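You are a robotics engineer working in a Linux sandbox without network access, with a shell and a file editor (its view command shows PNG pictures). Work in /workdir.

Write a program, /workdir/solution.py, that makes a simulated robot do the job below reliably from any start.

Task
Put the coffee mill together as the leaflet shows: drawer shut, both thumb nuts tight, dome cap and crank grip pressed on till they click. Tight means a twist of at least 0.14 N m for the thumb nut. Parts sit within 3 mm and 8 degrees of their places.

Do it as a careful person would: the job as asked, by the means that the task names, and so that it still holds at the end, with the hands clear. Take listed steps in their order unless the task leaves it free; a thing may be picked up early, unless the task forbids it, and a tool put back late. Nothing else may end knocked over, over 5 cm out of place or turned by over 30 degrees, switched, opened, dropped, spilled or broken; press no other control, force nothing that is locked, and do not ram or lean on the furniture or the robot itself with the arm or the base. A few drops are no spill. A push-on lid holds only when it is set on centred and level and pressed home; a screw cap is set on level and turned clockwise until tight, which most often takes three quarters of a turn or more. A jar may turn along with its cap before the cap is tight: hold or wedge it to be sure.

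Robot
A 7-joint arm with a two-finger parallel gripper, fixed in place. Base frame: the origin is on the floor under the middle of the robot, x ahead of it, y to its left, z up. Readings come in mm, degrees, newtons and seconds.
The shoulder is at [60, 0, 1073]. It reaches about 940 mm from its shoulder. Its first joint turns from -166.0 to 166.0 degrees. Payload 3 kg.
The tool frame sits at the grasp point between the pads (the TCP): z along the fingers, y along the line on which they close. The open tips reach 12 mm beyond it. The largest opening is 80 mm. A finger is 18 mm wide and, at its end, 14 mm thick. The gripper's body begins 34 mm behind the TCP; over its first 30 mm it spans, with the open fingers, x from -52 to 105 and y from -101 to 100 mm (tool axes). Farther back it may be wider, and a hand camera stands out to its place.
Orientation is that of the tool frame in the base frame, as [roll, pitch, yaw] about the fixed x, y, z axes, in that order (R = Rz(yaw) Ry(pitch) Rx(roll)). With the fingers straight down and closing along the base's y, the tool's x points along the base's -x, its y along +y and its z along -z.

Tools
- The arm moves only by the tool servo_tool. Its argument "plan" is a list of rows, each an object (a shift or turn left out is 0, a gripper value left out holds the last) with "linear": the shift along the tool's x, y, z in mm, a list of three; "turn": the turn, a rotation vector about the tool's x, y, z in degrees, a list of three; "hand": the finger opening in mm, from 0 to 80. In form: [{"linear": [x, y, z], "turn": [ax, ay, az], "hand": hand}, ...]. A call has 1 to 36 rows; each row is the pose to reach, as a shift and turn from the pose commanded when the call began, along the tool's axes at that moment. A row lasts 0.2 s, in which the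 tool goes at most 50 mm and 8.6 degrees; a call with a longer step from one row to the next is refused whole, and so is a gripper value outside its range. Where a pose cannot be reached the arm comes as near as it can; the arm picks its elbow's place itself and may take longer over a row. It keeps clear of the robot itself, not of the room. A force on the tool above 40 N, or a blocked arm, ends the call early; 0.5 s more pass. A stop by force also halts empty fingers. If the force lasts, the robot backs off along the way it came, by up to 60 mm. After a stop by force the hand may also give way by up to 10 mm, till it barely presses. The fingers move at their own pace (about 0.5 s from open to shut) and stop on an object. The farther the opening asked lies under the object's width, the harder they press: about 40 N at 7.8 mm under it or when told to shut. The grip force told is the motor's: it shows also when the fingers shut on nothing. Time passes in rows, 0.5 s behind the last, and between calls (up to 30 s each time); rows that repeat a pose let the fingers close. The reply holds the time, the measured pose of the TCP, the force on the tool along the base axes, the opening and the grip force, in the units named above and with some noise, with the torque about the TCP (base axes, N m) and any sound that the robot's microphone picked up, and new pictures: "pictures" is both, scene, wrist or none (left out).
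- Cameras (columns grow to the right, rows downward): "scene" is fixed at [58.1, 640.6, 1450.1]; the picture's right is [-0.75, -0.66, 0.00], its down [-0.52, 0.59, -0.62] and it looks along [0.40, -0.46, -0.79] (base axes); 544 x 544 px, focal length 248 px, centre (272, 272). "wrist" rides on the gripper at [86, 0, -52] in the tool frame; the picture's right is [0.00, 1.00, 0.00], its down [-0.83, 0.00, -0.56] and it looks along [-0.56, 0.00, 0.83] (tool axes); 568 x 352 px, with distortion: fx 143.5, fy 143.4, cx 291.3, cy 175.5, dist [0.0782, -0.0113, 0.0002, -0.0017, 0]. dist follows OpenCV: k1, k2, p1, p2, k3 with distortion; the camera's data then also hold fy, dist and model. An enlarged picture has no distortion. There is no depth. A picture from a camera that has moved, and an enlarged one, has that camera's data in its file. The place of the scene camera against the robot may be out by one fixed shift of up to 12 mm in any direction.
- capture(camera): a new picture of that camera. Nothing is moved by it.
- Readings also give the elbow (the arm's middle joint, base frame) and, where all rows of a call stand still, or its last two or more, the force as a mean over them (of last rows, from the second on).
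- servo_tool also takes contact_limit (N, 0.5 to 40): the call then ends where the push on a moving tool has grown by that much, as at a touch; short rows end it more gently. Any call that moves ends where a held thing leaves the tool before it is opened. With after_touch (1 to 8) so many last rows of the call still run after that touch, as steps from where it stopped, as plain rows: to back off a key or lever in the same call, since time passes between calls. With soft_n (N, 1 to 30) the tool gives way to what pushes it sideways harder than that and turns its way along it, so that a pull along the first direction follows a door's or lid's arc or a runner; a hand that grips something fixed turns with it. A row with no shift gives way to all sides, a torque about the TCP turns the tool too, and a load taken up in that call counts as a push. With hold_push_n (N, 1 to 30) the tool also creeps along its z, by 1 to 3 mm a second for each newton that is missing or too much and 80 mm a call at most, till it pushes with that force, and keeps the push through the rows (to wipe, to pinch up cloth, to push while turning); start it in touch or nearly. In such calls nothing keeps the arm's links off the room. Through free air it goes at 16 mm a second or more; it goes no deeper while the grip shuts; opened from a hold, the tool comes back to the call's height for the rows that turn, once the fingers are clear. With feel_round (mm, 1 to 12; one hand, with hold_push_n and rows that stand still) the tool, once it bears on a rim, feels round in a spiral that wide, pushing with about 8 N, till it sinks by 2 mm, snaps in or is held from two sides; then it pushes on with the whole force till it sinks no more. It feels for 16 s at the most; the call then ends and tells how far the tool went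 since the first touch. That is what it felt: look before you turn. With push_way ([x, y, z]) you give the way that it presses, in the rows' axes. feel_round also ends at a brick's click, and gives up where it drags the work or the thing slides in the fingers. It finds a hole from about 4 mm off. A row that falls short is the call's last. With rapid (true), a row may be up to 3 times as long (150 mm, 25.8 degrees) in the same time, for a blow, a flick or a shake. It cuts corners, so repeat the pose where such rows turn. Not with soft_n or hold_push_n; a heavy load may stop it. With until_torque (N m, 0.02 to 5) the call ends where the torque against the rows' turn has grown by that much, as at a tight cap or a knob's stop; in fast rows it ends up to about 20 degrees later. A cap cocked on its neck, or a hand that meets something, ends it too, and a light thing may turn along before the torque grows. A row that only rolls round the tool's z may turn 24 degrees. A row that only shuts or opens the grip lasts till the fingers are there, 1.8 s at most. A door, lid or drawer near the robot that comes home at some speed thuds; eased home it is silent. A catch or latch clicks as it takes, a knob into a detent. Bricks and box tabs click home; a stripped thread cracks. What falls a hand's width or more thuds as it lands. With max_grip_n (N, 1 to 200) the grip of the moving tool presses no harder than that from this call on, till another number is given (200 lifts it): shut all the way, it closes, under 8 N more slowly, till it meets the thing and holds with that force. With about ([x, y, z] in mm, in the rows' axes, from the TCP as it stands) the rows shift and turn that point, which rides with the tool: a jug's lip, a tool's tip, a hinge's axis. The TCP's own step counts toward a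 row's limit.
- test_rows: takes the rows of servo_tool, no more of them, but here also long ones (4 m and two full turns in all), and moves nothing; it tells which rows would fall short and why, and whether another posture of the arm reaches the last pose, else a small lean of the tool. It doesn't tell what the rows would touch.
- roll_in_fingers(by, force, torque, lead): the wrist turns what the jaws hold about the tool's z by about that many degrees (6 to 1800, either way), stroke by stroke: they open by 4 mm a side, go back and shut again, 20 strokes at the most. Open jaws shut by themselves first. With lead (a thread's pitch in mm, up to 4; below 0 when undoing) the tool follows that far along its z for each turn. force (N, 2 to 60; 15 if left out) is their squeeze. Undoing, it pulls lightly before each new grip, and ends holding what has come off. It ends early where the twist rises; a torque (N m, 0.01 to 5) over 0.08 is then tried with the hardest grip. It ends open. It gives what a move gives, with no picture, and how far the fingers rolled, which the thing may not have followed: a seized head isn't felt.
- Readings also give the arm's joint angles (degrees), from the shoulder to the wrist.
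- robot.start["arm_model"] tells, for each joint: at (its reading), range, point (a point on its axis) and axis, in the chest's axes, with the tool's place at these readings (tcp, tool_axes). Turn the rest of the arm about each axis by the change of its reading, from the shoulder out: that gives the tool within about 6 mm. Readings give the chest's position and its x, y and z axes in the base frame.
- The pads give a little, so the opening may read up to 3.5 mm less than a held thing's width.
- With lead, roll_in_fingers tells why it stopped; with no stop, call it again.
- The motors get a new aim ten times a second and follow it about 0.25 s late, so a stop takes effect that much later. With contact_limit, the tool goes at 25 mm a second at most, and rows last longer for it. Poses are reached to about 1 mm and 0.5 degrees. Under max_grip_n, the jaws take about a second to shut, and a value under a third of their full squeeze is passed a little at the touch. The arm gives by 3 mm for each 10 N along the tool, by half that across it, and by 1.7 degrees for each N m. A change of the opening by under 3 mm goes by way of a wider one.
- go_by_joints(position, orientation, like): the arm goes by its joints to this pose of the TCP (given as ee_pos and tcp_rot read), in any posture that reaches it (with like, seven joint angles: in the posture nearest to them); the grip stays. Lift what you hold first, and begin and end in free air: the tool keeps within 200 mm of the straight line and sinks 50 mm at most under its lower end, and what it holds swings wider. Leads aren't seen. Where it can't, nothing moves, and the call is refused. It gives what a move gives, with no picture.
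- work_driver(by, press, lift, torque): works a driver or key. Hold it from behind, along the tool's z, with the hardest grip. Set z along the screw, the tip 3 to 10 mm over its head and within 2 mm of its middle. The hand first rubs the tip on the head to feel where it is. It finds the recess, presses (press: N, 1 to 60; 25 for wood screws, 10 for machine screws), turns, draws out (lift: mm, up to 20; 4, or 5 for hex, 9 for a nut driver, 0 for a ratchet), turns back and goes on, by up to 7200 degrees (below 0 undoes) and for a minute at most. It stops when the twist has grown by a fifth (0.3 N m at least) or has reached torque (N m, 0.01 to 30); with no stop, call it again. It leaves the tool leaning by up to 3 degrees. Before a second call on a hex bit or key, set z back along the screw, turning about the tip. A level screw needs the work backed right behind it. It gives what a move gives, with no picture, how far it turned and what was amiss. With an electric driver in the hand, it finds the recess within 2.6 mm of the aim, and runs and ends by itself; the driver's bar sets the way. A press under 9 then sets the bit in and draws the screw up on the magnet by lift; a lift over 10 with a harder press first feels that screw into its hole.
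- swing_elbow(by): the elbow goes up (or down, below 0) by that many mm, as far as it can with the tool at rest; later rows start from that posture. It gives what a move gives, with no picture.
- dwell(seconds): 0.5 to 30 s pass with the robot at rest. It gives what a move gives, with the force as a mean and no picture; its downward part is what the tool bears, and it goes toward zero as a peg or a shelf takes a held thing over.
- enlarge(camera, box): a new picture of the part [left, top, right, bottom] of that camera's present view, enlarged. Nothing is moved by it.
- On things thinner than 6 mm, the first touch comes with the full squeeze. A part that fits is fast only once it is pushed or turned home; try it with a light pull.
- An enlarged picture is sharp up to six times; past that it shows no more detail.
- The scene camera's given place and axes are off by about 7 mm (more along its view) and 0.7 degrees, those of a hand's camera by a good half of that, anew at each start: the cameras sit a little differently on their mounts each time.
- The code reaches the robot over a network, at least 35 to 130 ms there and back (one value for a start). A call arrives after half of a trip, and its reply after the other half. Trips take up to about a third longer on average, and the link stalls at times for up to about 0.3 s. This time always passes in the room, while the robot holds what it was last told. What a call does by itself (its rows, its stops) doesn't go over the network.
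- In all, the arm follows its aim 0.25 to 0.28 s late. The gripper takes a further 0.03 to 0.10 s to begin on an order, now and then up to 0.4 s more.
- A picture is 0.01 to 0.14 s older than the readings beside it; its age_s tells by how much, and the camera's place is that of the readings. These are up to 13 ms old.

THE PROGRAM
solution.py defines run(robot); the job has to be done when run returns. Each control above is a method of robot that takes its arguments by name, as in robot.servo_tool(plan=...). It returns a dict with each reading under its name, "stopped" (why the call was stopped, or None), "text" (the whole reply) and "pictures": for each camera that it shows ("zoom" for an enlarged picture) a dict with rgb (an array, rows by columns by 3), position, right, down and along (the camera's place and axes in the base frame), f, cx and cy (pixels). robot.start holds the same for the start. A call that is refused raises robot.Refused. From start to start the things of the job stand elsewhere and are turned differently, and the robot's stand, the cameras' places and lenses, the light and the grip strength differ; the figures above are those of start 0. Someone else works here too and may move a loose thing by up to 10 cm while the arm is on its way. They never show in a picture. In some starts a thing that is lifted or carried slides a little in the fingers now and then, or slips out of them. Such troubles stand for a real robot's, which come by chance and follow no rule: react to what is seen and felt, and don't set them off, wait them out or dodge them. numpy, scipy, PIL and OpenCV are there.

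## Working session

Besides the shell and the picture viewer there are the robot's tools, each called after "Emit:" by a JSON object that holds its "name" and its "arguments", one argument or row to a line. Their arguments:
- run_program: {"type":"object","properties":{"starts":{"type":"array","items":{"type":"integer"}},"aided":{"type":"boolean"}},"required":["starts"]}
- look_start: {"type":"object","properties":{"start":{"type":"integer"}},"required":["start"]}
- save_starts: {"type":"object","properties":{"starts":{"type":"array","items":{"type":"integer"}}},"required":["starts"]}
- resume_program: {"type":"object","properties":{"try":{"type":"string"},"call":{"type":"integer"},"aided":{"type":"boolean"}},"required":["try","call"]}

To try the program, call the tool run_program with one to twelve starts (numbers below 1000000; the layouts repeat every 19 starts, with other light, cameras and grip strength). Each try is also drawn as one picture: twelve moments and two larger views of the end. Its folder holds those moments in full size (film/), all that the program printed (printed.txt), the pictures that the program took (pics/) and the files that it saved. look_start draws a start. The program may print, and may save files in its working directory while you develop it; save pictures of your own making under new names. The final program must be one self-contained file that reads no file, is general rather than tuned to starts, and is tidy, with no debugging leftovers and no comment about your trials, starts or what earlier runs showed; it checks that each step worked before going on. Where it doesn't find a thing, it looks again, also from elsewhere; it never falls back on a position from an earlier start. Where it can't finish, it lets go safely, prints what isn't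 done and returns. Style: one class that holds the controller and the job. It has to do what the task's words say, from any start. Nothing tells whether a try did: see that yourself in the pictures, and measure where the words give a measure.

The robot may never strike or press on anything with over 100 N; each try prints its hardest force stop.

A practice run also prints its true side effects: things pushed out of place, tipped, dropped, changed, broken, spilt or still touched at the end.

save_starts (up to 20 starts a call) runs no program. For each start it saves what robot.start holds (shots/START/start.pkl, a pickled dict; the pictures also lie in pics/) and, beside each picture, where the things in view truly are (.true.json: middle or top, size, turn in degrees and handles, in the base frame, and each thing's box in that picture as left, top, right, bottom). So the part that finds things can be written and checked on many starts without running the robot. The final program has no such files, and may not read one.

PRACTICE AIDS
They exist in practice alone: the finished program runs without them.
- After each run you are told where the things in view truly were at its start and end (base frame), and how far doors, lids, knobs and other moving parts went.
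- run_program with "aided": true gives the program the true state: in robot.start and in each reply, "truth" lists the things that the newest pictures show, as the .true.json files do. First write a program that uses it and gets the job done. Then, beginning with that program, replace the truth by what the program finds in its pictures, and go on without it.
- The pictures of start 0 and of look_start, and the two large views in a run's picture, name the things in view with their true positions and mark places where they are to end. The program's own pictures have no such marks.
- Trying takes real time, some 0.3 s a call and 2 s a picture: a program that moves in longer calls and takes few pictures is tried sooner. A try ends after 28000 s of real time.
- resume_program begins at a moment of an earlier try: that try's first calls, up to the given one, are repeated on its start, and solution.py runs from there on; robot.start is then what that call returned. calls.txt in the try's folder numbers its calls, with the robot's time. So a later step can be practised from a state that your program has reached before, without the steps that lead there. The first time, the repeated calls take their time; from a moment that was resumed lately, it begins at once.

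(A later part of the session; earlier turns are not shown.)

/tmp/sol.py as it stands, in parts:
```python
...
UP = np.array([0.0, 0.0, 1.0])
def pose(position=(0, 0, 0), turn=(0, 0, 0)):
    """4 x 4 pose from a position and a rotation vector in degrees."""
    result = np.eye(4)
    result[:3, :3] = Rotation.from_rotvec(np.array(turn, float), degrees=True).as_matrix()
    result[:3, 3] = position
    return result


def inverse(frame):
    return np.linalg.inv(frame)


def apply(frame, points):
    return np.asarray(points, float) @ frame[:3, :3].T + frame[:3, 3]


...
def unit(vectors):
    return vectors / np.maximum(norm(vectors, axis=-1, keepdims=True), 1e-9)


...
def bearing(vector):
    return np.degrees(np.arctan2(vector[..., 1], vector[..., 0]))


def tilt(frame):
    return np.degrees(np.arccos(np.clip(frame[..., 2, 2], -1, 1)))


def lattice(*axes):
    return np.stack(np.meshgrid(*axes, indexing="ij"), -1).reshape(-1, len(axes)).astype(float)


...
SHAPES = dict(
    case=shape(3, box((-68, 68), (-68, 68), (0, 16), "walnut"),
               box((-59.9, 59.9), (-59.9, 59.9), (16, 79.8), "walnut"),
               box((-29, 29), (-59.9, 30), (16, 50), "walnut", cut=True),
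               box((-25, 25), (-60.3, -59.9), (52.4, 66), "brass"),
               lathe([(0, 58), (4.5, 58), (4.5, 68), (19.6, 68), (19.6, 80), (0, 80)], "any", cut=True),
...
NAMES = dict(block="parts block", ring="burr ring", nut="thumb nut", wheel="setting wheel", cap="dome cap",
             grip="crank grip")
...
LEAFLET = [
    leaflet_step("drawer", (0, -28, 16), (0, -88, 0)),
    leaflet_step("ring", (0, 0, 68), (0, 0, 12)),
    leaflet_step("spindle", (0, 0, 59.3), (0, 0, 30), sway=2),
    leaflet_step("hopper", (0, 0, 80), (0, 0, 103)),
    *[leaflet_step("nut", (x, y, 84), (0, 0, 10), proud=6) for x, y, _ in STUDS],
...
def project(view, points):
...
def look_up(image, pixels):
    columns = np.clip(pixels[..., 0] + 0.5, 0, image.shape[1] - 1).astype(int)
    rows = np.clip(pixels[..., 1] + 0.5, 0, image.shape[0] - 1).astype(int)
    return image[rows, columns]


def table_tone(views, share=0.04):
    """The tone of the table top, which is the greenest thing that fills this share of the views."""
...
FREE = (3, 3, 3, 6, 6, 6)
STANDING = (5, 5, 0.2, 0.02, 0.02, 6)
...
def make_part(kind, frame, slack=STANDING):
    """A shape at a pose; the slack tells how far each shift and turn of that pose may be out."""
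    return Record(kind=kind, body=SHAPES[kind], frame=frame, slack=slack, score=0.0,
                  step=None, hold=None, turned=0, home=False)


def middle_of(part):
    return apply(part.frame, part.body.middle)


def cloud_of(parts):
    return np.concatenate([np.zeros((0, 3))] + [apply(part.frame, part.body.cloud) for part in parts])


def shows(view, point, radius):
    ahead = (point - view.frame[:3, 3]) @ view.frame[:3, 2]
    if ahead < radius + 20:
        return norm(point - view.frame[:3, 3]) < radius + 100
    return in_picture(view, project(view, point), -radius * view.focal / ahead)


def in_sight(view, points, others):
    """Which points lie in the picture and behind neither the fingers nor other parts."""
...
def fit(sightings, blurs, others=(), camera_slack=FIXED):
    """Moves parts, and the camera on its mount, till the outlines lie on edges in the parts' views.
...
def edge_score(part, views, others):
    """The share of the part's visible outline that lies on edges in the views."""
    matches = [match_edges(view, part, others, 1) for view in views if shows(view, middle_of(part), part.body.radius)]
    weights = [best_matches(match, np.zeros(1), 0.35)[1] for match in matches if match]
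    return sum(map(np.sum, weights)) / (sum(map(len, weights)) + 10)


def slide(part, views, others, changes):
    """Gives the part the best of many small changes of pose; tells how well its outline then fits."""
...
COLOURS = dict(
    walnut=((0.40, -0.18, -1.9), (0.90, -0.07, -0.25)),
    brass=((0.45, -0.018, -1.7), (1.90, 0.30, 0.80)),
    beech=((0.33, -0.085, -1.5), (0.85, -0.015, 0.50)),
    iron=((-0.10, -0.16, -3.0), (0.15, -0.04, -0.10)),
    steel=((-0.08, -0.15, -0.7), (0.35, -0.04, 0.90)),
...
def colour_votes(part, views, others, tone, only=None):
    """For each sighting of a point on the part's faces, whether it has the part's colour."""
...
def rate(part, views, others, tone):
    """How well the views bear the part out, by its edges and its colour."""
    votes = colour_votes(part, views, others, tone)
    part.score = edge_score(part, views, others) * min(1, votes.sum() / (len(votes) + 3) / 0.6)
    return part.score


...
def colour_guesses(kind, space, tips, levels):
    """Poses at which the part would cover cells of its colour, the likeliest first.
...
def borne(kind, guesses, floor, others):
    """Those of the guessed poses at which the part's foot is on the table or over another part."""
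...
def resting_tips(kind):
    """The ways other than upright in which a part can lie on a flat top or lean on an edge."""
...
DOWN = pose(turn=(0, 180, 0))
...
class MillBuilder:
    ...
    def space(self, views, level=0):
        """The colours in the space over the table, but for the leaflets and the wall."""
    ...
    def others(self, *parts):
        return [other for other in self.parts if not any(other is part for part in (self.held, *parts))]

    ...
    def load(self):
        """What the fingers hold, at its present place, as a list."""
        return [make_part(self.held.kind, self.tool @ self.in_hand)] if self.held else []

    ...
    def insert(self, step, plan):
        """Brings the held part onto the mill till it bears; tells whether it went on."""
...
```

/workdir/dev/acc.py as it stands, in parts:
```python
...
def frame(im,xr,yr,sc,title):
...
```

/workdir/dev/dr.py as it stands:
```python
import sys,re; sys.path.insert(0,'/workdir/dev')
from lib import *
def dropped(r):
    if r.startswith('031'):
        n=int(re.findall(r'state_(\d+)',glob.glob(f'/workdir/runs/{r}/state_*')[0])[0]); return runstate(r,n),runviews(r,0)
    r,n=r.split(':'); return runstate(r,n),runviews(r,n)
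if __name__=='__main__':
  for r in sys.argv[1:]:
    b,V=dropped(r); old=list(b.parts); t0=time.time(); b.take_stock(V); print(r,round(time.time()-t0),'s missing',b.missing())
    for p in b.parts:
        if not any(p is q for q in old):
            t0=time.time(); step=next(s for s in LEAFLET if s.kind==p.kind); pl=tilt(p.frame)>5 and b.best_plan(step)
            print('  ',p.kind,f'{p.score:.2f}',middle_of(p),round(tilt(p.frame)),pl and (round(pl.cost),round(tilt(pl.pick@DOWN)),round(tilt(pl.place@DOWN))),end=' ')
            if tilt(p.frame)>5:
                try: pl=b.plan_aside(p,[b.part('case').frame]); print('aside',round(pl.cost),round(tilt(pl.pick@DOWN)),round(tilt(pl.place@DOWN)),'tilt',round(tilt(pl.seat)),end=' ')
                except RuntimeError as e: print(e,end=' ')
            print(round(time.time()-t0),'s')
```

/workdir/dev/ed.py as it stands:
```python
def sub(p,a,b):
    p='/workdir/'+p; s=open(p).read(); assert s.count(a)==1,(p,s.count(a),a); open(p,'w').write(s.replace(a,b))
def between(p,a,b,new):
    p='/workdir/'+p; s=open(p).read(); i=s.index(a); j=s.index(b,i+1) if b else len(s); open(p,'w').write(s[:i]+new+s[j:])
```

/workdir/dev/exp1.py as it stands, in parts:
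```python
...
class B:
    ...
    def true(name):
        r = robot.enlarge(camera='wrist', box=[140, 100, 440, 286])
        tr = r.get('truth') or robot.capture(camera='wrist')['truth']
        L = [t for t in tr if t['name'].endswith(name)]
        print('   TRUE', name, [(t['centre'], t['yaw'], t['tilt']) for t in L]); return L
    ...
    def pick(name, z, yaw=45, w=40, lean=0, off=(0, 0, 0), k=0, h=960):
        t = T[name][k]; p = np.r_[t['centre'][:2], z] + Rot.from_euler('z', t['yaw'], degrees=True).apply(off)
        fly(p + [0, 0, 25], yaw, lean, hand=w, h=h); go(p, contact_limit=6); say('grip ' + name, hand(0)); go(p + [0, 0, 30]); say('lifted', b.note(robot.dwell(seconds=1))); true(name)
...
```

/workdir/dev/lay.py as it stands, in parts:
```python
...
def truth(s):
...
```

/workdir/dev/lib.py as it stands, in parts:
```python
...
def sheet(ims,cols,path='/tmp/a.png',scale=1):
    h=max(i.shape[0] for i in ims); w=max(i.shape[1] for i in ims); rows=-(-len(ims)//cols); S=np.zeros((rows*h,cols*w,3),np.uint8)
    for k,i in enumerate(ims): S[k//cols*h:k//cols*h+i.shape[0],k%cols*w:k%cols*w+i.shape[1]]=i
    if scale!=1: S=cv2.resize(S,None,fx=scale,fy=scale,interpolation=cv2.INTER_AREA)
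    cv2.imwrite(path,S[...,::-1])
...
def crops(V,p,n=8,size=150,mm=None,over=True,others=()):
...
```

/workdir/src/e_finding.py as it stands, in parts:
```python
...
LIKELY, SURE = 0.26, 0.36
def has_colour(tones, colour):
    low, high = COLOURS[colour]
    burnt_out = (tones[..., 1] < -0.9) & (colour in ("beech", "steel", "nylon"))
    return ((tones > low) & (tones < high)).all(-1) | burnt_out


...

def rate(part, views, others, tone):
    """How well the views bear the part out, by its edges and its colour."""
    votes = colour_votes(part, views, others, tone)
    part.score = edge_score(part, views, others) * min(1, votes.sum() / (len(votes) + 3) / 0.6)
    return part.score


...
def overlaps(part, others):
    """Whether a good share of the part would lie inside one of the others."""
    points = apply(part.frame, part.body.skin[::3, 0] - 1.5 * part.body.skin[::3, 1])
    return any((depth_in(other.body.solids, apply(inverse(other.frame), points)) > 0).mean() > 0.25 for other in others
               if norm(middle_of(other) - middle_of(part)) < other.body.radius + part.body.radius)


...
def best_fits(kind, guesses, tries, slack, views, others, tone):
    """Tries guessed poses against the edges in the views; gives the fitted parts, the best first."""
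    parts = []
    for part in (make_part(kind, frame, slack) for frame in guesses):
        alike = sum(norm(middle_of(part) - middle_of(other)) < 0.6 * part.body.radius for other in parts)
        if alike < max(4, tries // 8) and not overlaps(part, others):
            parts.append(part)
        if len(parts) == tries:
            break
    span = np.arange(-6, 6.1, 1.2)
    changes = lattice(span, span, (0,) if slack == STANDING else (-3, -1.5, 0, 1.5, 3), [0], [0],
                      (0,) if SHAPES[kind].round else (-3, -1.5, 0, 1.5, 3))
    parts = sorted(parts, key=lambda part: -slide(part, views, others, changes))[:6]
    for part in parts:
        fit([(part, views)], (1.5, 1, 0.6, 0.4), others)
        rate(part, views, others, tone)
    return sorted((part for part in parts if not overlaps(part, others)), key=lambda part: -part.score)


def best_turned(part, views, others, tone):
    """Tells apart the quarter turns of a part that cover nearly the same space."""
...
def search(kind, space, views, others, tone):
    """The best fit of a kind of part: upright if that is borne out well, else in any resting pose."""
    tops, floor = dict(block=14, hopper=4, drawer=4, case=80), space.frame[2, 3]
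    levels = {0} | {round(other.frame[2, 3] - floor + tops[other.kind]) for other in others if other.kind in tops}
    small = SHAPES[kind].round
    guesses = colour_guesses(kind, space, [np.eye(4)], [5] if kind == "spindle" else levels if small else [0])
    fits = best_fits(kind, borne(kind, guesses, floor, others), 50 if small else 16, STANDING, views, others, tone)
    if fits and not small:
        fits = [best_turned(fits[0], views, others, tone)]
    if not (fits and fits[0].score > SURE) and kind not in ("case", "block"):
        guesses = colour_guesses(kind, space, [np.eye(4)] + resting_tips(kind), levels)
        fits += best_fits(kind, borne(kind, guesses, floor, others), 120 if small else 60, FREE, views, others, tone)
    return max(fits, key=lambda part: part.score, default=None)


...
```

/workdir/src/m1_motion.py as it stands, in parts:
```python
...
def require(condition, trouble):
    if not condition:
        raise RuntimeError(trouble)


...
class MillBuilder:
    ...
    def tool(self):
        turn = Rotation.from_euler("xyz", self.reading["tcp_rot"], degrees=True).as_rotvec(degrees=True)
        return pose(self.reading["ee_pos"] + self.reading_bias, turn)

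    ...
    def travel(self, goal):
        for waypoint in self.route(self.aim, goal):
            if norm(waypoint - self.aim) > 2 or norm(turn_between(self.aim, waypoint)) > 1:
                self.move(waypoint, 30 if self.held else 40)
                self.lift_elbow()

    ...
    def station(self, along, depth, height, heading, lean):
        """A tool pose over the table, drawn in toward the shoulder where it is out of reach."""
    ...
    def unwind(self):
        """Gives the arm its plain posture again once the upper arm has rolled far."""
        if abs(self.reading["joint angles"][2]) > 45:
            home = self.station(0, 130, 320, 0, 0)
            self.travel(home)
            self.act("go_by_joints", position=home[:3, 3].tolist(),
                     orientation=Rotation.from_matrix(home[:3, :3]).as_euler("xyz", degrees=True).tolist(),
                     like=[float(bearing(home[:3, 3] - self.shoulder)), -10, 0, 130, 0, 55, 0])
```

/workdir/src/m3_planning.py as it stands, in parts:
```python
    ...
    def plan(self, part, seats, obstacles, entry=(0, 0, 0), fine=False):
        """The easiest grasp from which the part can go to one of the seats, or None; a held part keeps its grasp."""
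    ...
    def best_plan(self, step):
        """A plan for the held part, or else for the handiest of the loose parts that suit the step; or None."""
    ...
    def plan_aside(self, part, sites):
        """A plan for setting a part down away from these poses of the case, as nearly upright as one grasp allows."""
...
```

```bash
cd /workdir && for s in 39 45 47; do echo == $s; grep -v "track\|hold " runs/033_start$s/log.txt | tail -22 | cut -c1-200; done; cat dev/h_a.py
```

```text
== 39
  82 servo_tool 6  93.80 [454.5, 230.3, 900.3] F [0.7, 0.7, 0.0] M 0.03 o 19.00 q 44 4 -13 141 -1 41 -14  
  83 servo_tool 2  94.80 [454.7, 229.8, 899.9] F [0.7, 0.2, -0.9] M 0.00 o 19.00 q 43 2 -13 146 1 33 -15  
  84 servo_tool 2  95.80 [454.3, 230.3, 899.6] F [0.3, -0.2, -0.4] M -0.02 o 19.00 q 43 2 -13 146 1 32 -9  
  85 servo_tool 6  100.00 [454.4, 229.8, 899.2] F [0.9, -0.5, -0.1] M 0.00 o 19.00 q 125 30 -84 150 121 25 -102  
  86 swing_elbow 0 {'by': 300} 101.40 [454.1, 230.0, 899.3] F [0.0, -0.1, 0.4] M -0.04 o 19.00 q 108 10 -69 146 132 9 -126  
  87 servo_tool 3  102.80 [454.0, 230.0, 899.2] F [0.9, -0.1, -0.3] M 0.00 o 25.00 q 108 10 -69 146 132 9 -126  HEARD thud
DROP crank 145 [436.05 197.58 750.04]
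  88 servo_tool 6  104.60 [453.1, 229.4, 939.3] F [-0.2, -0.6, 0.2] M 0.01 o 25.00 q 109 -4 -71 142 141 -4 -144  
  89 servo_tool 5  106.20 [453.0, 229.1, 1060.0] F [0.1, 0.1, -0.6] M 0.01 o 25.00 q 95 -21 -52 133 141 -27 -150  
  90 swing_elbow 0 {'by': 300} 107.40 [453.2, 229.4, 1059.7] F [0.2, 0.4, -0.1] M 0.00 o 25.00 q 85 -16 -48 131 156 -25 -165  
  91 servo_tool 6  108.40 [436.1, 246.5, 1058.5] F [0.4, 0.0, -0.4] M 0.02 o 25.00 q 96 -12 -56 126 162 -33 -169  
  92 servo_tool 2  109.40 [453.8, 229.2, 1059.9] F [1.5, -1.3, 0.2] M -0.02 o 25.00 q 90 -18 -50 132 150 -26 -158  
TROUBLE cap RuntimeError('the arm fell short')
  93 servo_tool 3  111.00 [453.8, 229.1, 1059.8] F [0.9, -0.8, 0.2] M 0.00 o 80.20 q 90 -18 -50 132 150 -25 -158  
  94 servo_tool 8  113.30 [453.1, 229.9, 1118.0] F [1.2, 0.4, -0.1] M -0.01 o 80.20 q 78 -17 -41 124 164 -33 -173  
  95 servo_tool 3  114.90 [453.1, 229.9, 1118.0] F [0.6, -0.2, -0.4] M 0.00 o 35.30 q 78 -17 -41 124 164 -33 -173  
  96 servo_tool 11  115.80 [453.1, 229.9, 1118.0] F [-0.2, 0.3, 0.6] M -0.03 o 35.30 q 78 -17 -41 124 164 -33 -173  
  97 servo_tool 1  116.50 [454.2, 229.7, 1117.9] F [-0.7, 0.4, -0.1] M 0.04 o 35.30 q 78 -17 -41 124 164 -33 -173  
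TROUBLE nut RuntimeError('the arm fell short')
  98 servo_tool 3  118.10 [454.4, 229.6, 1117.8] F [0.3, -0.2, 0.1] M 0.02 o 79.60 q 78 -17 -41 124 164 -33 -173  
  99 servo_tool 8  119.10 [454.3, 229.8, 1124.2] F [0.4, 0.0, 0.9] M 0.04 o 79.60 q 77 -18 -40 124 163 -33 -172  
  100 servo_tool 1  119.90 [454.2, 230.1, 1117.6] F [-1.6, 0.2, 0.5] M -0.01 o 79.60 q 78 -18 -41 124 163 -32 -173  
== 45
  96 servo_tool 2  117.70 [379.7, 401.1, 760.0] F [0.2, 0.1, -0.5] M -0.01 o 34.90 q 40 30 9 132 -15 18 -91  
  97 servo_tool 3  119.10 [379.7, 401.1, 759.9] F [0.4, 1.2, -0.8] M -0.01 o 19.50 q 40 30 9 132 -15 18 -91  
  98 servo_tool 7  121.10 [379.7, 401.0, 785.3] F [-0.1, -0.2, -1.1] M 0.01 o 19.50 q 39 26 11 133 -14 21 -92  
  99 servo_tool 6  122.90 [379.3, 400.6, 904.8] F [0.5, -0.3, -0.4] M -0.01 o 19.50 q 33 9 18 135 -5 36 -98  
  100 servo_tool 19  127.30 [380.4, 400.7, 905.7] F [0.1, -0.1, 0.2] M 0.04 o 19.50 q 44 9 8 135 -2 36 27  
  101 servo_tool 7  130.50 [380.1, 401.6, 905.3] F [0.3, -0.2, 0.8] M 0.00 o 19.50 q 127 33 -68 154 -1 -22 47  
  102 swing_elbow 0 {'by': 300} 132.00 [380.5, 401.4, 905.1] F [-0.3, 0.0, 0.2] M 0.03 o 19.50 q 112 24 -46 151 37 -24 10  
  103 servo_tool 3  133.40 [380.4, 401.5, 905.1] F [0.6, 0.1, -0.7] M -0.05 o 25.80 q 112 24 -46 151 37 -24 10  HEARD thud
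DROP nut 145 [380.28 402.36 749.96]
  104 servo_tool 6  135.20 [379.6, 401.1, 944.7] F [0.2, 0.5, 0.3] M -0.01 o 25.80 q 128 21 -60 151 48 -18 -2  
  105 servo_tool 4  137.80 [380.8, 400.1, 1059.8] F [-0.2, 0.1, -0.2] M -0.01 o 25.80 q 118 3 -49 128 119 -31 -86  
  106 servo_tool 7  138.90 [380.0, 399.9, 1058.5] F [1.1, 0.2, 0.7] M 0.00 o 25.80 q 121 11 -64 114 163 -33 -133  
  107 servo_tool 2  139.90 [381.4, 400.3, 1060.3] F [0.6, -0.2, -0.1] M -0.01 o 25.80 q 145 12 -82 123 142 -25 -108  
TROUBLE nut RuntimeError('the arm fell short')
  108 servo_tool 3  141.50 [380.8, 400.3, 1060.2] F [0.0, 0.1, -0.7] M 0.00 o 80.10 q 145 12 -82 124 142 -25 -108  
  109 servo_tool 8  143.70 [380.3, 401.5, 1120.4] F [-0.1, 0.5, -0.3] M -0.02 o 80.10 q 159 10 -97 116 150 -33 -120  
  110 servo_tool 12  144.60 [359.6, 406.1, 1119.0] F [0.8, 0.7, -0.4] M -0.06 o 80.10 q 161 13 -102 115 163 -33 -136  
  111 servo_tool 1  145.40 [381.0, 399.5, 1119.9] F [0.1, 0.6, 0.0] M -0.03 o 80.10 q 157 13 -99 116 158 -31 -128  
TROUBLE grip RuntimeError('the arm fell short')
  112 servo_tool 3  146.60 [381.3, 399.1, 1119.9] F [0.1, 0.9, -0.7] M -0.05 o 80.10 q 157 13 -99 116 158 -31 -128  
  113 servo_tool 8  147.70 [381.8, 399.5, 1137.0] F [0.3, -0.5, -0.3] M -0.01 o 80.10 q 157 14 -101 113 164 -33 -135  
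  114 servo_tool 1  148.50 [381.0, 398.9, 1119.2] F [-0.2, 0.1, 0.6] M 0.00 o 80.10 q 157 14 -99 116 160 -31 -130  
== 47
  212 servo_tool 2  319.10 [185.4, 496.7, 899.0] F [-0.3, -0.4, -0.2] M -0.02 o 17.00 q -54 -15 131 134 18 37 40  
  213 swing_elbow 0 {'by': 300} 320.50 [185.7, 496.7, 899.3] F [-0.3, 1.0, -0.1] M -0.03 o 17.00 q -82 -10 158 135 6 35 49  
  214 servo_tool 9  322.90 [185.9, 496.3, 899.7] F [-0.8, -1.6, 0.4] M 0.03 o 17.00 q -63 -12 140 135 14 36 -12  
  215 servo_tool 8  325.50 [185.6, 496.2, 899.3] F [-0.1, -0.4, -0.4] M -0.02 o 17.00 q -51 -14 132 137 156 14 -147  
  216 swing_elbow 0 {'by': 300} 326.40 [185.6, 496.4, 899.4] F [-0.1, 0.2, 0.8] M 0.01 o 17.00 q -51 -14 132 137 156 14 -147  
  217 servo_tool 3  327.80 [185.6, 496.4, 899.4] F [-0.4, -0.7, -0.7] M 0.03 o 23.10 q -51 -14 132 137 156 14 -147  HEARD thud
DROP sleeve 145 [186.36 496.36 745.99]
  218 servo_tool 6  329.60 [185.6, 496.2, 939.3] F [-0.1, 0.7, -0.5] M -0.01 o 23.10 q -41 -9 121 136 152 8 -146  
  219 servo_tool 5  331.60 [185.0, 496.6, 1059.9] F [-0.4, -0.3, 0.8] M 0.03 o 23.10 q -65 7 145 127 163 -13 -165  
  220 servo_tool 8  333.10 [186.0, 496.4, 1059.8] F [1.1, -0.7, -0.2] M -0.02 o 23.10 q 10 9 72 114 164 -32 -168  
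  221 servo_tool 2  334.50 [185.5, 497.1, 1059.9] F [-0.4, 0.1, -0.6] M -0.03 o 23.10 q -56 8 139 128 150 -14 -152  
TROUBLE ring RuntimeError('the arm fell short')
  222 servo_tool 3  336.10 [185.8, 497.1, 1060.0] F [0.6, 0.2, 1.0] M -0.02 o 80.50 q -56 8 139 128 150 -14 -151  
  223 servo_tool 8  338.30 [185.5, 496.8, 1120.2] F [-0.1, -0.5, 0.0] M -0.03 o 80.50 q -42 15 130 123 141 -25 -145  
  224 servo_tool 8  339.50 [185.2, 496.7, 1119.2] F [0.6, 0.1, 0.5] M 0.02 o 80.50 q -32 9 115 114 163 -32 -167  
  225 servo_tool 2  340.50 [184.6, 496.6, 1119.0] F [0.0, 0.0, 0.0] M -0.03 o 80.50 q -48 13 133 122 149 -24 -153  
TROUBLE spindle RuntimeError('the arm fell short')
  226 servo_tool 3  341.60 [185.0, 496.7, 1119.0] F [-1.2, -0.5, 0.1] M -0.02 o 80.50 q -48 13 133 122 149 -24 -153  
  227 servo_tool 8  343.80 [184.8, 496.2, 1178.8] F [0.7, 0.1, 0.6] M 0.00 o 80.50 q -45 15 132 114 152 -33 -158  
  228 servo_tool 3  345.00 [184.8, 496.1, 1178.8] F [0.5, -0.8, -0.5] M -0.04 o 80.50 q -45 15 132 114 152 -33 -158  
  229 servo_tool 9  346.00 [195.5, 491.8, 1176.8] F [0.1, 1.0, -0.3] M 0.03 o 80.50 q -58 12 139 113 163 -33 -168  
  230 servo_tool 1  346.80 [184.3, 496.8, 1178.8] F [0.1, 0.3, -0.1] M 0.01 o 80.50 q -57 12 140 113 163 -32 -167  
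def run(robot):
    watch(); b=MillBuilder(Proxy(robot)); ds=MillBuilder.do_step; ts=MillBuilder.take_stock
    def do_step(b,step):
        save_state(b,step.kind)
        try: return ds(b,step)
        except Exception as e: note('TROUBLE',b.robot.n,step.kind,repr(e),' < '.join(f.name for f in traceback.extract_tb(e.__traceback__)[:1:-1])); raise
    def take_stock(b,views):
        ts(b,views); note('STOCK',b.robot.n,*[f'{p.kind[:3]} {p.score:.2f}'+(f'/t{tilt(p.frame):.0f}' if tilt(p.frame)>5 else '') for p in b.parts if not p.step],'MISSING' if b.missing() else '',*b.missing())
        if len(b.shunned)+len(b.missing()) or any(tilt(p.frame)>45 for p in b.parts):
            pickle.dump([{**{k:x for k,x in vars(v).items() if k!='tones'},'rgb':cv2.imencode('.png',v.rgb)[1],'cover':[(o.kind,o.frame) for o in v.cover]} for v in views],open(f'views_{b.robot.n}.pkl','wb')); save_state(b,'stock')
    MillBuilder.do_step=do_step; MillBuilder.take_stock=take_stock
    try: b.build()
    except Exception as e: note(traceback.format_exc()); print(repr(e))
    b.robot.capture(camera='wrist'); note('END',[(TN[t['name']],t['centre'],t['yaw'],t['tilt']) for t in b.robot.truth if t['name'] in TN])
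```

```bash
cd /workdir
cat dev/ed.py; cat dev/q.py; export OMP_NUM_THREADS=1 OPENBLAS_NUM_THREADS=1; python3 dev/q.py 029; grep -h go_by_joints -B1 runs/029_*/log.txt | cut -c1-150 | head -30
```

```text
def sub(p,a,b):
    p='/workdir/'+p; s=open(p).read(); assert s.count(a)==1,(p,s.count(a),a); open(p,'w').write(s.replace(a,b))
def between(p,a,b,new):
    p='/workdir/'+p; s=open(p).read(); i=s.index(a); j=s.index(b,i+1) if b else len(s); open(p,'w').write(s[:i]+new+s[j:])
import sys,glob,re,numpy as np
for d in sorted(sum([glob.glob(f'/workdir/runs/{r}_start*') for r in sys.argv[1:]],[])):
    Q=np.array([[int(x) for x in m.group(1).split()[:7]] for l in open(d+'/log.txt') if (m:=re.search(r' q ([-0-9 ]+)',l))])
    print(d[14:],*[f'{a}..{b}' for a,b in zip(Q.min(0),Q.max(0))])
029_start16 -12..55 -24..66 -11..49 62..146 -37..42 17..82 -177..105
029_start17 10..75 -21..70 -30..34 51..149 -24..57 14..96 -187..89
029_start18 5..68 -17..58 -24..48 74..153 -41..52 13..97 -186..91
029_start19 -1..59 -12..63 -22..42 68..151 -51..26 13..113 -173..100
029_start21 -1..87 -46..53 -58..22 64..154 -23..80 14..112 -184..99
029_start22 18..75 -34..85 -28..29 41..148 -53..27 3..93 -191..82
029_start25 0..77 -20..63 -37..39 64..155 -42..34 4..108 -183..91
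029_start26 23..121 -12..65 -23..59 57..146 -39..31 22..74 -198..104
029_start27 -29..67 -46..55 -7..72 80..158 -48..46 15..103 -179..108
029_start30 -11..118 -41..63 -47..66 70..162 -80..44 -23..104 -176..110
  82 swing_elbow 0 {'by': 300} 107.90 [371.4, 309.9, 1060.6] F [-0.2, 0.3, 0.5] M 0.02 o 48.20 q 14 -21 29 140 11 59 -9  
  83 go_by_joints 0  109.50 [370.7, 310.5, 1060.5] F [0.1, -0.2, -0.4] M 0.00 o 48.20 q 38 -18 7 140 2 58 -2  
```

```bash
cd /workdir && export OMP_NUM_THREADS=1 OPENBLAS_NUM_THREADS=1 && python3 - <<'E'
import sys; sys.path.insert(0,'dev')
from ed import *
sub('src/m1_motion.py','''        """Gives the arm its plain posture again once the upper arm has rolled far."""
        if abs(self.reading["joint angles"][2]) > 45:
            home = self.station(0, 130, 320, 0, 0)
            self.travel(home)
''','''        """Gives the arm its plain posture again once the upper arm or the forearm has rolled far."""
        if abs(self.reading["joint angles"][2]) > 45 or abs(self.reading["joint angles"][4]) > 100:
            home = self.station(0, 130, 320, 0, 0)
            with suppress(RuntimeError):
                self.travel(home)
            require(self.tool[2, 3] > cloud_of(self.others())[:, 2].max() + 100, "the arm has no room to unwind")
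''')
sub('dev/dr.py',"r.startswith('031')","':' not in r")
E
ls runs/031_*/ runs/033_start43; (python3 dev/dr.py 029_start26:469 031_start42 031_start39 > /tmp/o1 2>&1 &  python3 dev/dr.py 033_start43 031_start45 031_start47 031_start51 > /tmp/o2 2>&1; wait); cat /tmp/o1 /tmp/o2
```

```text
runs/031_start39/:
calls.txt
film
film.png
log.txt
looks.pkl
pics
printed.txt
solution.py
state_65.pkl
truth.pkl
views_0.pkl

runs/031_start42/:
calls.txt
film
film.png
log.txt
looks.pkl
pics
printed.txt
solution.py
state_66.pkl
truth.pkl
views_0.pkl

runs/031_start43/:
calls.txt
film
film.png
log.txt
pics
printed.txt
solution.py

runs/031_start45/:
calls.txt
film
film.png
log.txt
looks.pkl
pics
printed.txt
solution.py
state_65.pkl
truth.pkl
views_0.pkl

runs/031_start47/:
calls.txt
film
film.png
log.txt
looks.pkl
pics
printed.txt
solution.py
state_63.pkl
truth.pkl
views_0.pkl

runs/031_start51/:
calls.txt
film
film.png
log.txt
looks.pkl
pics
printed.txt
solution.py
state_62.pkl
truth.pkl
views_0.pkl

runs/033_start43:
calls.txt
film
film.png
log.txt
looks.pkl
pics
printed.txt
solution.py
state_71.pkl
truth.pkl
views_0.pkl
029_start26:469 19 s missing ['spindle']
031_start42 39 s missing ['spindle']
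   grip 0.29 [360.2  560.95 761.62] 170 None the hand cannot get at the grip 1 s
   nut 0.68 [616.33 149.05 749.59] 0 False 0 s
   nut 0.61 [600.4  269.45 749.79] 0 False 0 s
031_start39 26 s missing []
   grip 0.65 [242.25 432.32 752.95] 80 (21, 34, 45) aside 21 34 48 tilt 0 1 s
   cap 0.35 [425.02 279.19 747.39] 8 (4, 4, 12) aside 4 4 12 tilt 0 0 s
033_start43 69 s missing ['grip']
   crank 0.46 [624.5  194.25 750.07] 91 None aside 9 12 13 tilt 90 4 s
   ring 0.54 [531.31 300.87 759.04] 33 (9, 9, 24) aside 9 9 24 tilt 0 0 s
   nut 0.58 [369.5  269.02 749.14] 179 None the hand cannot get at the nut 1 s
   nut 0.42 [473.5  355.47 750.56] 89 None the hand cannot get at the nut 16 s
   cap 0.45 [243.12 617.32 748.  ] 177 None the hand cannot get at the cap 1 s
031_start45 25 s missing []
   grip 0.63 [-83.27 516.52 752.72] 80 (20, 26, 51) aside 20 26 54 tilt 0 0 s
031_start47 10 s missing []
031_start51 11 s missing []
   sleeve 0.68 [441.06 733.9  746.62] 0 False 0 s
```

```bash
cd /workdir && export OMP_NUM_THREADS=1 OPENBLAS_NUM_THREADS=1 && cat > /tmp/t.py <<'E'
import sys; sys.path.insert(0,'/workdir/dev')
from dr import *
for r in ['031_start42','031_start39','033_start43','031_start45','031_start47','031_start51']:
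    T=pickle.load(open(f'/workdir/runs/{r}/truth.pkl','rb')); seen=[]
    print(r)
    for t in T:
        if t['name'] in NAMES and (t['name'],tuple(t['centre'])) not in seen and t['tilt']>3:
            seen.append((t['name'],tuple(t['centre']))); print('  ',{k:v for k,v in t.items() if k not in('box','size')})
E
python3 /tmp/t.py; grep -h "END" runs/029_start26/log.txt | cut -c1-900
```

```text
031_start42
   {'name': 'mill spindle', 'centre': [597.0, 440.0, 801.0], 'yaw': -27.0, 'tilt': 43, 'foot_top_z': [745.0, 857.0]}
   {'name': 'crank grip', 'centre': [356.0, 557.0, 752.0], 'yaw': 175.0, 'tilt': 80, 'foot_top_z': [733.0, 771.0]}
031_start39
   {'name': 'crank grip', 'centre': [241.0, 432.0, 752.0], 'yaw': -138.0, 'tilt': 79, 'foot_top_z': [730.0, 774.0]}
033_start43
   {'name': 'burr ring', 'centre': [531.0, 301.0, 758.0], 'yaw': 115.0, 'tilt': 147, 'foot_top_z': [737.0, 780.0]}
   {'name': 'mill crank', 'centre': [624.0, 194.0, 750.0], 'yaw': 45.0, 'tilt': 90, 'foot_top_z': [740.0, 760.0]}
   {'name': 'thumb nut', 'centre': [473.0, 355.0, 751.0], 'yaw': -18.0, 'tilt': 90, 'foot_top_z': [736.0, 765.0]}
   {'name': 'thumb nut', 'centre': [369.0, 269.0, 749.0], 'yaw': 125.0, 'tilt': 180, 'foot_top_z': [740.0, 758.0]}
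   {'name': 'dome cap', 'centre': [243.0, 617.0, 748.0], 'yaw': 101.0, 'tilt': 180, 'foot_top_z': [740.0, 757.0]}
031_start45
   {'name': 'crank grip', 'centre': [-84.0, 516.0, 752.0], 'yaw': -160.0, 'tilt': 79, 'foot_top_z': [730.0, 774.0]}
031_start47
031_start51
   {'name': 'spindle sleeve', 'centre': [442.0, 734.0, 746.0], 'yaw': -15.0, 'tilt': 180, 'foot_top_z': [740.0, 752.0]}
END [('case', [234.0, 539.0, 787.0], 173.0, 0), ('ring', [234.0, 539.0, 818.0], 53.0, 0), ('spindle', [63.0, 700.0, 797.0], 6.0, 48), ('hopper', [400.0, 579.0, 769.0], 99.0, 0), ('sleeve', [-99.0, 762.0, 746.0], 138.0, 0), ('wheel', [102.0, 403.0, 744.0], -138.0, 0), ('crank', [227.0, 435.0, 750.0], 145.0, 0), ('drawer', [237.0, 566.0, 774.0], 173.0, 0), ('nut', [380.0, 402.0, 749.0], 145.0, 0), ('nut', [385.0, 688.0, 749.0], -43.0, 0), ('cap', [-8.0, 718.0, 748.0], -107.0, 0), ('grip', [-89.0, 538.0, 759.0], -133.0, 0), ('block', [2.0, 648.0, 747.0], -1.0, 0)]
```

```bash
cd /workdir && export OMP_NUM_THREADS=1 OPENBLAS_NUM_THREADS=1 && cat > /tmp/t.py <<'E'
import sys; sys.path.insert(0,'/workdir/dev')
from dr import *
ims=[]; out={}
for r,k,c,tl in [('029_start26:469','spindle',(63,700,797),48),('031_start42','spindle',(597,440,801),43),('031_start42','grip',(356,557,752),80)]:
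    b,V=dropped(r); b.tone=table_tone(V); oth=[p for p in b.parts if p.kind not in(k,'nut')]
    best=[]
    for yaw in range(0,360,6):
        p=make_part(k,pose(c,(0,0,yaw))@pose(turn=(0,tl,0))@pose(-SHAPES[k].middle),FREE); fit([(p,V)],(2,1,.6,.4),oth); e=edge_score(p,V,oth); best.append((e,yaw,p))
    e,yaw,p=max(best,key=lambda x:x[0]); cv=colour_votes(p,V,oth,b.tone); print(r,k,e,yaw,middle_of(p),tilt(p.frame),cv.mean(),len(cv),rate(p,V,oth,b.tone)); out[r,k]=p.frame
    ims+=crops(V,p,6,250,others=oth)
sheet(ims,6); pickle.dump(out,open('/tmp/true.pkl','wb'))
E
python3 /tmp/t.py
```

```text
029_start26:469 spindle 0.4231452985839832 84 [ 63.01 700.09 798.3 ] 48.18657636966339 0.29462738301559793 1731 0.20742395638599692
031_start42 spindle 0.5710798527373258 312 [597.1 439.4 801.9] 43.14570881646366 0.5117302052785924 1364 0.4859934340100166
031_start42 grip 0.6781674731246807 36 [355.79 557.13 752.76] 79.74969888201366 0.8787010506208214 1047 0.6781716171049287
```

View /tmp/a.png

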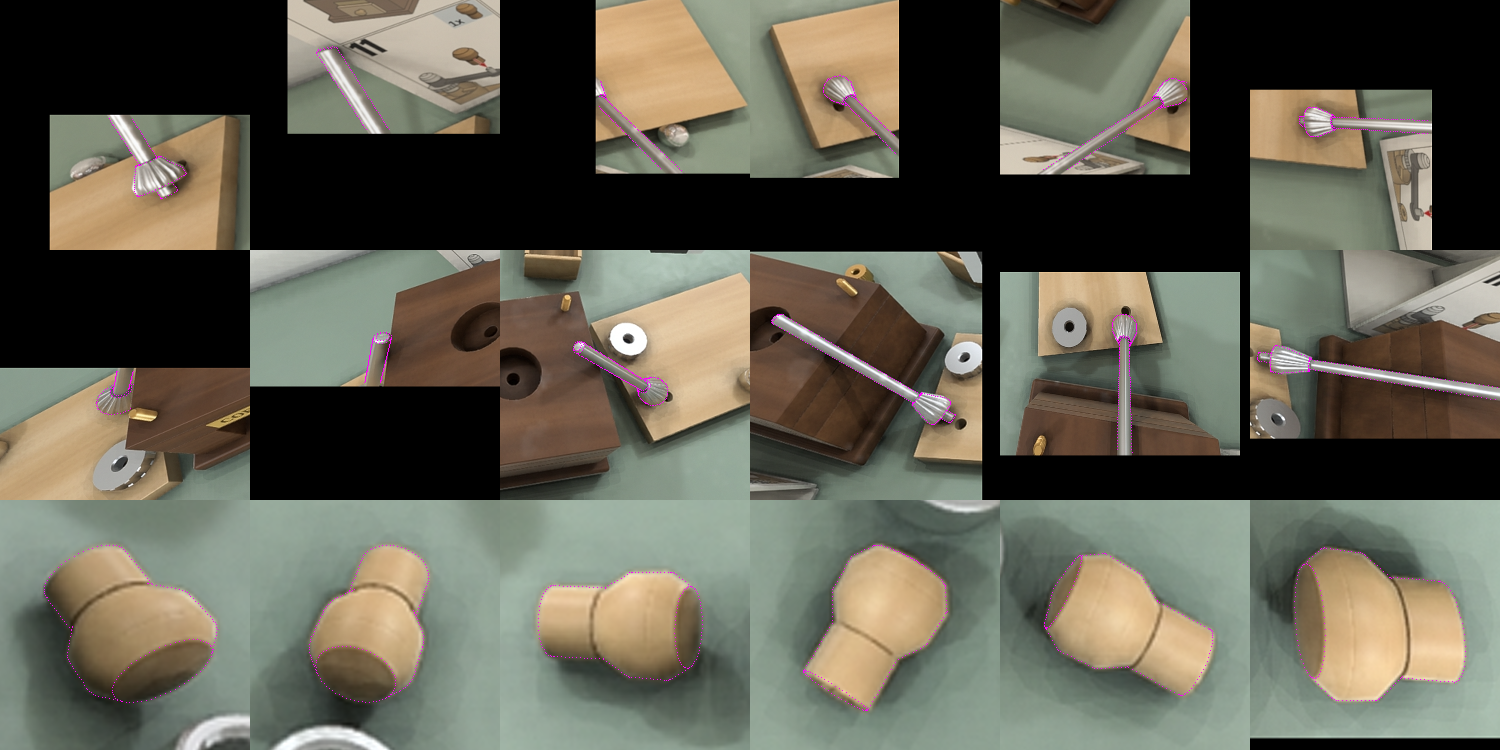

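```bash
cd /workdir && export OMP_NUM_THREADS=1 OPENBLAS_NUM_THREADS=1 && cat > /tmp/t.py <<'E'
import sys; sys.path.insert(0,'/workdir/dev')
from dr import *
TR=pickle.load(open('/tmp/true.pkl','rb'))
for (r,k),T in TR.items():
    b,V=dropped(r); b.tone=table_tone(V); oth=[p for p in b.parts if p.kind not in(k,'nut')]
    p=make_part(k,T); body=p.body; tn=[]
    for v in V:
        if shows(v,middle_of(p),body.radius):
            rays=unit(apply(inverse(T),v.frame[:3,3])-body.skin[:,0]); f=(rays*body.skin[:,1]).sum(1)>.25; pts=apply(T,body.skin[f,0]); s=in_sight(v,pts,[p,*oth]); tn.append(look_up(v.tones,project(v,pts[s]))-b.tone)
    print(r,k,np.quantile(np.concatenate(tn),(.1,.25,.5,.75,.9),axis=0).T)
    for name,col in dict(nickel=((0.08, -0.12, -0.9), (0.45, -0.035, 0.20)),wide=((-0.08, -0.15, -0.9), (0.4, -0.035, 0.90))).items():
        COLOURS['nickel']=col; sp=b.space(V); t0=time.time()
        G=list(borne(k,colour_guesses(k,sp,[np.eye(4)]+resting_tips(k),{0,4,14,80}),sp.frame[2,3],oth)); ends=[[0,0,0],[0,0,body.high[2]]]
        d=np.array([norm(apply(g,ends)-apply(T,ends),axis=1).max() for g in G]); m=np.minimum.accumulate(d)
        print('  ',name,len(G),round(time.time()-t0),[(int(i),round(m[i])) for i in np.flatnonzero(np.diff(np.r_[1e9,m])<0)])
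print([round(tilt(t)) for t in resting_tips('spindle')],[round(tilt(t)) for t in resting_tips('grip')])
E
python3 /tmp/t.py
```

```text
029_start26:469 spindle [[-0.03  0.    0.05  0.09  0.22]
 [-0.1  -0.1  -0.1  -0.08 -0.06]
 [-0.25 -0.1   0.07  0.28  0.41]]
   nickel 1206 6 [(0, 183), (2, 133), (16, 130), (84, 96), (120, 95), (258, 88), (635, 82), (688, 55), (830, 28)]
   wide 1711 5 [(0, 186), (2, 167), (5, 158), (6, 87), (17, 29), (18, 8)]
031_start42 spindle [[ 0.02  0.04  0.08  0.17  0.27]
 [-0.11 -0.1  -0.09 -0.08 -0.06]
 [-0.34 -0.18 -0.01  0.16  0.34]]
   nickel 1138 6 [(0, 464), (6, 385), (21, 128), (30, 95), (110, 91), (368, 83), (497, 36), (759, 33), (912, 29), (951, 21)]
   wide 1657 8 [(0, 145), (1, 144), (3, 138), (10, 120), (13, 12), (16, 7)]
031_start42 grip [[ 0.35  0.41  0.46  0.5   0.53]
 [-0.06 -0.05 -0.04 -0.03 -0.02]
 [-0.59 -0.25  0.05  0.17  0.23]]
   nickel 1099 2 [(0, 9)]
   wide 1099 2 [(0, 9)]
[94, 15, 27, 39, 51, 63, 75] [170, 80, 15, 27, 39]
```

```bash
cd /workdir && export OMP_NUM_THREADS=1 OPENBLAS_NUM_THREADS=1 && cat dev/off.py && ls runs/*/views_*.pkl runs/*/survey*.pkl | tr '\n' ' '; du -sh runs; df -h /workdir | tail -1
```

```text
import sys; sys.path.insert(0,'/workdir/dev')
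from lib import *
def bare_builder(st):
    b=MillBuilder.__new__(MillBuilder); b.reading=st; b.shoulder=np.array([60,0,1073.]); b.reading_bias=np.zeros(3); b.parts=[]; b.held=b.in_hand=None; b.clutter=np.zeros((0,3)); b.mount_error=np.eye(4); b.shunned=[]; return b
def cover(v,mount):
    T=v.told@inverse(mount); v.cover=[make_part("finger",T@pose(turn=(0,0,k))@pose((0,v.rep['opening']/2,0))) for k in (0,180)]
def replay(s):
    if s<10:
        V,P,st=calibrated(s); T=survey(s)[1]; b=bare_builder(st); W=V[2:]; b.mount=inverse(toolof(W[0].rep))@W[0].told
        for v in W: cover(v,b.mount)
        b.tone=table_tone(W); b.table=find_table(W,b.tone,np.median([p.frame[2,3] for p in P if p.kind in('case','hopper','block')]))
    else:
        D=pickle.load(open(sorted(glob.glob(f'/workdir/runs/*_start{s}/survey2.pkl'))[-1],'rb')); b=bare_builder(D['start']); b.mount=D['mount']; b.table=D['table']; V=[]; T=D['truth']
        for e in D['log']: v=make_view(e['pic']); v.rep=e['rep']; cover(v,b.mount); V.append(v)
        pad=[v for v in V if v.rep['opening']<5][0]; W=[v for v in V if v is not pad]; b.calibrate(W,pad)
    return b,W,T
def perr(f,P):
    def e(p):
        d=norm(middle_of(f)-(p.truth['centre'] if p.truth['tilt']>3 else middle_of(p))); a=turn_between(f.frame,p.frame)[2]
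        return d+(abs(tilt(f.frame)-p.truth['tilt'])/3 if f.body.round else abs((a+90)%180-90) if f.kind in('hopper','block') else abs(a))
    return min([e(p) for p in P if p.kind==f.kind] or [999])
def stored(s):
    d=pickle.load(open(f'/tmp/w{s}.pkl','rb')); b=bare_builder(d['st']); b.table=d['table']; b.clutter=d['clutter']; b.parts=[make_part(k,f) for k,f in d['parts']]; return b
if __name__=='__main__':
  for s in map(int,sys.argv[1:]):
    t0=time.time(); b,W,T=replay(s); t1=time.time(); b.take_stock(W); P=trueparts(T)
    print(s,b.table.frame[2,3].round(1),*[f'{p.kind[:3]} {p.score:.2f}{"" if perr(p,P)<3 else " WRONG%.0f"%perr(p,P)}'.replace('0.','.') for p in b.parts],'MISSING' if b.missing() else '',*b.missing(),round(t1-t0),round(time.time()-t1),flush=True)
    pickle.dump(dict(st={k:v for k,v in b.reading.items() if k!='pictures'},table=b.table,clutter=b.clutter,parts=[(p.kind,p.frame) for p in b.parts],truth=T),open(f'/tmp/w{s}.pkl','wb'))
runs/011_start0/survey.pkl runs/011_start1/survey.pkl runs/011_start2/survey.pkl runs/011_start3/survey.pkl runs/011_start4/survey.pkl runs/011_start5/survey.pkl runs/011_start6/survey.pkl runs/011_start7/survey.pkl runs/011_start8/survey.pkl runs/011_start9/survey.pkl runs/012_start10/survey2.pkl runs/012_start11/survey2.pkl runs/012_start12/survey2.pkl runs/012_start13/survey2.pkl runs/012_start14/survey2.pkl runs/012_start15/survey2.pkl runs/012_start16/survey2.pkl runs/012_start17/survey2.pkl runs/012_start18/survey2.pkl runs/026_start7/views_131.pkl runs/026_start7/views_196.pkl runs/026_start7/views_264.pkl runs/026_start7/views_64.pkl runs/026_start8/views_1167.pkl runs/026_start8/views_1321.pkl runs/026_start8/views_1391.pkl runs/026_start8/views_1462.pkl runs/026_start8/views_1533.pkl runs/026_start8/views_1602.pkl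 runs/026_start8/views_1674.pkl runs/027_start9/views_489.pkl runs/027_start9/views_555.pkl runs/027_start9/views_623.pkl runs/029_start26/views_469.pkl runs/029_start26/views_534.pkl runs/029_start26/views_598.pkl runs/029_start26/views_665.pkl runs/029_start26/views_734.pkl runs/029_start26/views_800.pkl runs/029_start26/views_865.pkl runs/029_start26/views_933.pkl runs/031_start39/views_0.pkl runs/031_start42/views_0.pkl runs/031_start45/views_0.pkl runs/031_start47/views_0.pkl runs/031_start51/views_0.pkl runs/033_start43/views_0.pkl 6.7G	runs
/dev/vda        252G  8.9G   73G  11% /
```

```bash
cd /workdir && export OMP_NUM_THREADS=1 OPENBLAS_NUM_THREADS=1 && python3 - <<'E'
import sys; sys.path.insert(0,'dev')
from ed import *
sub('src/e_finding.py','nickel=((0.08, -0.12, -0.9), (0.45, -0.035, 0.20)),','nickel=((-0.08, -0.15, -0.9), (0.42, -0.035, 0.90)),')
sub('src/e_finding.py','colour in ("beech", "steel", "nylon")','colour in ("beech", "steel", "nylon", "nickel")')
between('src/e_finding.py','    span = np.arange(-6, 6.1, 1.2)','        rate(part, views, others, tone)\n    return sorted','''    if slack == STANDING:
        span = np.arange(-6, 6.1, 1.2)
        changes = lattice(span, span, [0], [0], [0], [0] if SHAPES[kind].round else (-3, -1.5, 0, 1.5, 3))
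        parts = sorted(parts, key=lambda part: -slide(part, views, others, changes))[:6]
    for part in parts:
        fit([(part, views)], (4, 3, 2) * (slack == FREE) + (1.5, 1, 0.6, 0.4), others)
''')
sub('src/e_finding.py','120 if small else 60, FREE','50, FREE')
E
(python3 dev/dr.py 029_start26:469 031_start42 031_start39 029_start26:534 029_start26:665 > /tmp/o1 2>&1 &  python3 dev/dr.py 033_start43 031_start45 027_start9:489 026_start8:1167 > /tmp/o2 2>&1; wait); cat /tmp/o1 /tmp/o2
```

```text
029_start26:469 38 s missing []
   spindle 0.42 [ 62.98 700.02 798.19] 48 (10, 13, 54) aside 11 0 48 tilt 0 8 s
031_start42 65 s missing []
   spindle 0.57 [597.13 439.42 801.87] 43 (6, 7, 36) aside 6 25 18 tilt 0 0 s
   grip 0.68 [355.79 557.12 752.77] 80 (9, 26, 56) aside 10 27 54 tilt 0 2 s
   nut 0.68 [616.33 149.05 749.59] 0 False 0 s
   nut 0.61 [600.4  269.45 749.8 ] 0 False 0 s
031_start39 41 s missing []
   grip 0.65 [242.25 432.32 752.95] 80 (21, 34, 45) aside 21 34 48 tilt 0 1 s
   cap 0.33 [425.03 279.17 748.25] 0 False 0 s
029_start26:534 40 s missing []
   spindle 0.43 [ 62.82 700.05 798.15] 48 (10, 13, 54) aside 11 20 54 tilt 0 8 s
029_start26:665 49 s missing []
   spindle 0.38 [ 63.06 700.07 798.37] 48 (10, 13, 54) aside 10 20 54 tilt 0 7 s
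033_start43 121 s missing ['grip']
   crank 0.46 [624.49 194.25 750.06] 91 None aside 9 12 13 tilt 90 5 s
   ring 0.54 [531.31 300.86 759.03] 33 (9, 9, 24) aside 9 9 24 tilt 0 0 s
   nut 0.58 [369.5  269.03 749.15] 179 None the hand cannot get at the nut 1 s
   nut 0.42 [473.51 355.46 750.56] 89 None the hand cannot get at the nut 15 s
   cap 0.45 [243.36 617.22 754.7 ] 10 (2, 6, 6) aside 2 6 6 tilt 0 0 s
031_start45 33 s missing []
   grip 0.64 [-83.26 516.52 752.72] 80 (20, 26, 51) aside 20 26 54 tilt 0 0 s
027_start9:489 23 s missing ['nut']
   sleeve 0.52 [184.63 497.18 746.51] 0 False 0 s
026_start8:1167 6 s missing []
```

```bash
cd /workdir && export OMP_NUM_THREADS=1 OPENBLAS_NUM_THREADS=1 && python3 - <<'E'
import sys; sys.path.insert(0,'dev')
from ed import *
between('src/e_finding.py','def borne(','def best_fits','''def is_borne(part, floor, others):
    """Whether the part's foot is on the table or over another part."""
    points = cloud_of([part])
    foot = points[points[:, 2] < points[:, 2].min() + 1].mean(0)
    return foot[2] < floor + 3 or any((np.abs(apply(inverse(other.frame), foot) - other.body.middle)
                                       < other.body.high - other.body.middle)[:2].all() for other in others)


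''')
between('src/e_finding.py','def best_fits','def best_turned','''def best_fits(guesses, tries, floor, views, others, tone):
    """Tries guessed parts against the edges in the views; gives the fitted ones that can rest so, the best first."""
    parts = []
    for part in guesses:
        alike = sum(norm(middle_of(part) - middle_of(other)) < 0.6 * part.body.radius for other in parts)
        if alike < max(4, tries // 8) and is_borne(part, floor, others) and not overlaps(part, others):
            parts.append(part)
        if len(parts) == tries:
            break
    if parts and parts[0].slack == STANDING:
        span = np.arange(-6, 6.1, 1.2)
        changes = lattice(span, span, [0], [0], [0], [0] if parts[0].body.round else (-3, -1.5, 0, 1.5, 3))
        parts = sorted(parts, key=lambda part: -slide(part, views, others, changes))[:6]
    for part in parts:
        fit([(part, views)], (4, 3, 2) * (part.slack == FREE) + (1.5, 1, 0.6, 0.4), others)
        rate(part, views, others, tone)
    return sorted((part for part in parts if is_borne(part, floor + 2, others) and not overlaps(part, others)),
                  key=lambda part: -part.score)


''')
between('src/e_finding.py','    guesses = colour_guesses(kind, space, [np.eye(4)], [5]','    return max(fits','''    frames = colour_guesses(kind, space, [np.eye(4)], [5] if kind == "spindle" else levels if small else [0])
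    fits = best_fits([make_part(kind, frame) for frame in frames], 50 if small else 16, floor, views, others, tone)
    if fits and not small:
        fits = [best_turned(fits[0], views, others, tone)]
    if not (fits and fits[0].score > SURE) and kind not in ("case", "block"):
        frames = colour_guesses(kind, space, [np.eye(4)] + resting_tips(kind), levels)
        fits += best_fits([make_part(kind, frame, FREE) for frame in frames], 50, floor, views, others, tone)
''')
between('src/m3_planning.py','        for tip, fine, spot in product(tips','            plan = self.plan(part, seats','''        leans = (0, 12, -12) if part.body.round else [0]
        for tip, fine, spot in product([tip @ pose(turn=(0, lean, 0)) for tip in tips for lean in leans],
                                       (False, True), spots):
            height = -apply(tip, part.body.skin[:, 0])[:, 2].min()
            seats = [pose(spot + height * UP, spin * UP) @ tip for spin in spins + bearing(spot - self.shoulder)]
''')
E
cat > /tmp/t.py <<'E'
import sys; sys.path.insert(0,'/workdir/dev')
from dr import *
b,V=dropped('031_start47')
for k in ['nut','cap','sleeve','grip','spindle','ring','wheel','crank','drawer','hopper']:
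    p=b.part(k); f=p.frame
    for tip in resting_tips(k):
        if tilt(tip)<78 and p.body.round: continue
        h=-apply(tip,p.body.skin[:,0])[:,2].min(); p.frame=pose((*f[:2,3],f[2,3]+h+(9 if k=='spindle' else 0)),(0,0,40))@tip; t0=time.time()
        try: pl=b.plan_aside(p,[b.part('case').frame]); print(k,round(tilt(tip)),'aside',round(pl.cost),round(tilt(pl.pick@DOWN)),round(tilt(pl.place@DOWN)),'tilt',round(tilt(pl.seat)),end=' ')
        except RuntimeError as e: print(k,round(tilt(tip)),e,end=' ')
        pl=b.best_plan(next(s for s in LEAFLET if s.kind==k)); print(pl and pl.part is p and round(pl.cost),round(time.time()-t0),'s',flush=True)
    p.frame=f
E
python3 /tmp/t.py > /tmp/o1 2>&1 & python3 dev/off.py 0 3 6 8 10 11 12 13 14 15 16 17 18 > /tmp/o2 2>&1; wait; cat /tmp/o1 /tmp/o2
```

```text
Still running in the background as job /tmp/bash_jobs.1000/ce99ee98d7bc (pid 8161).
```

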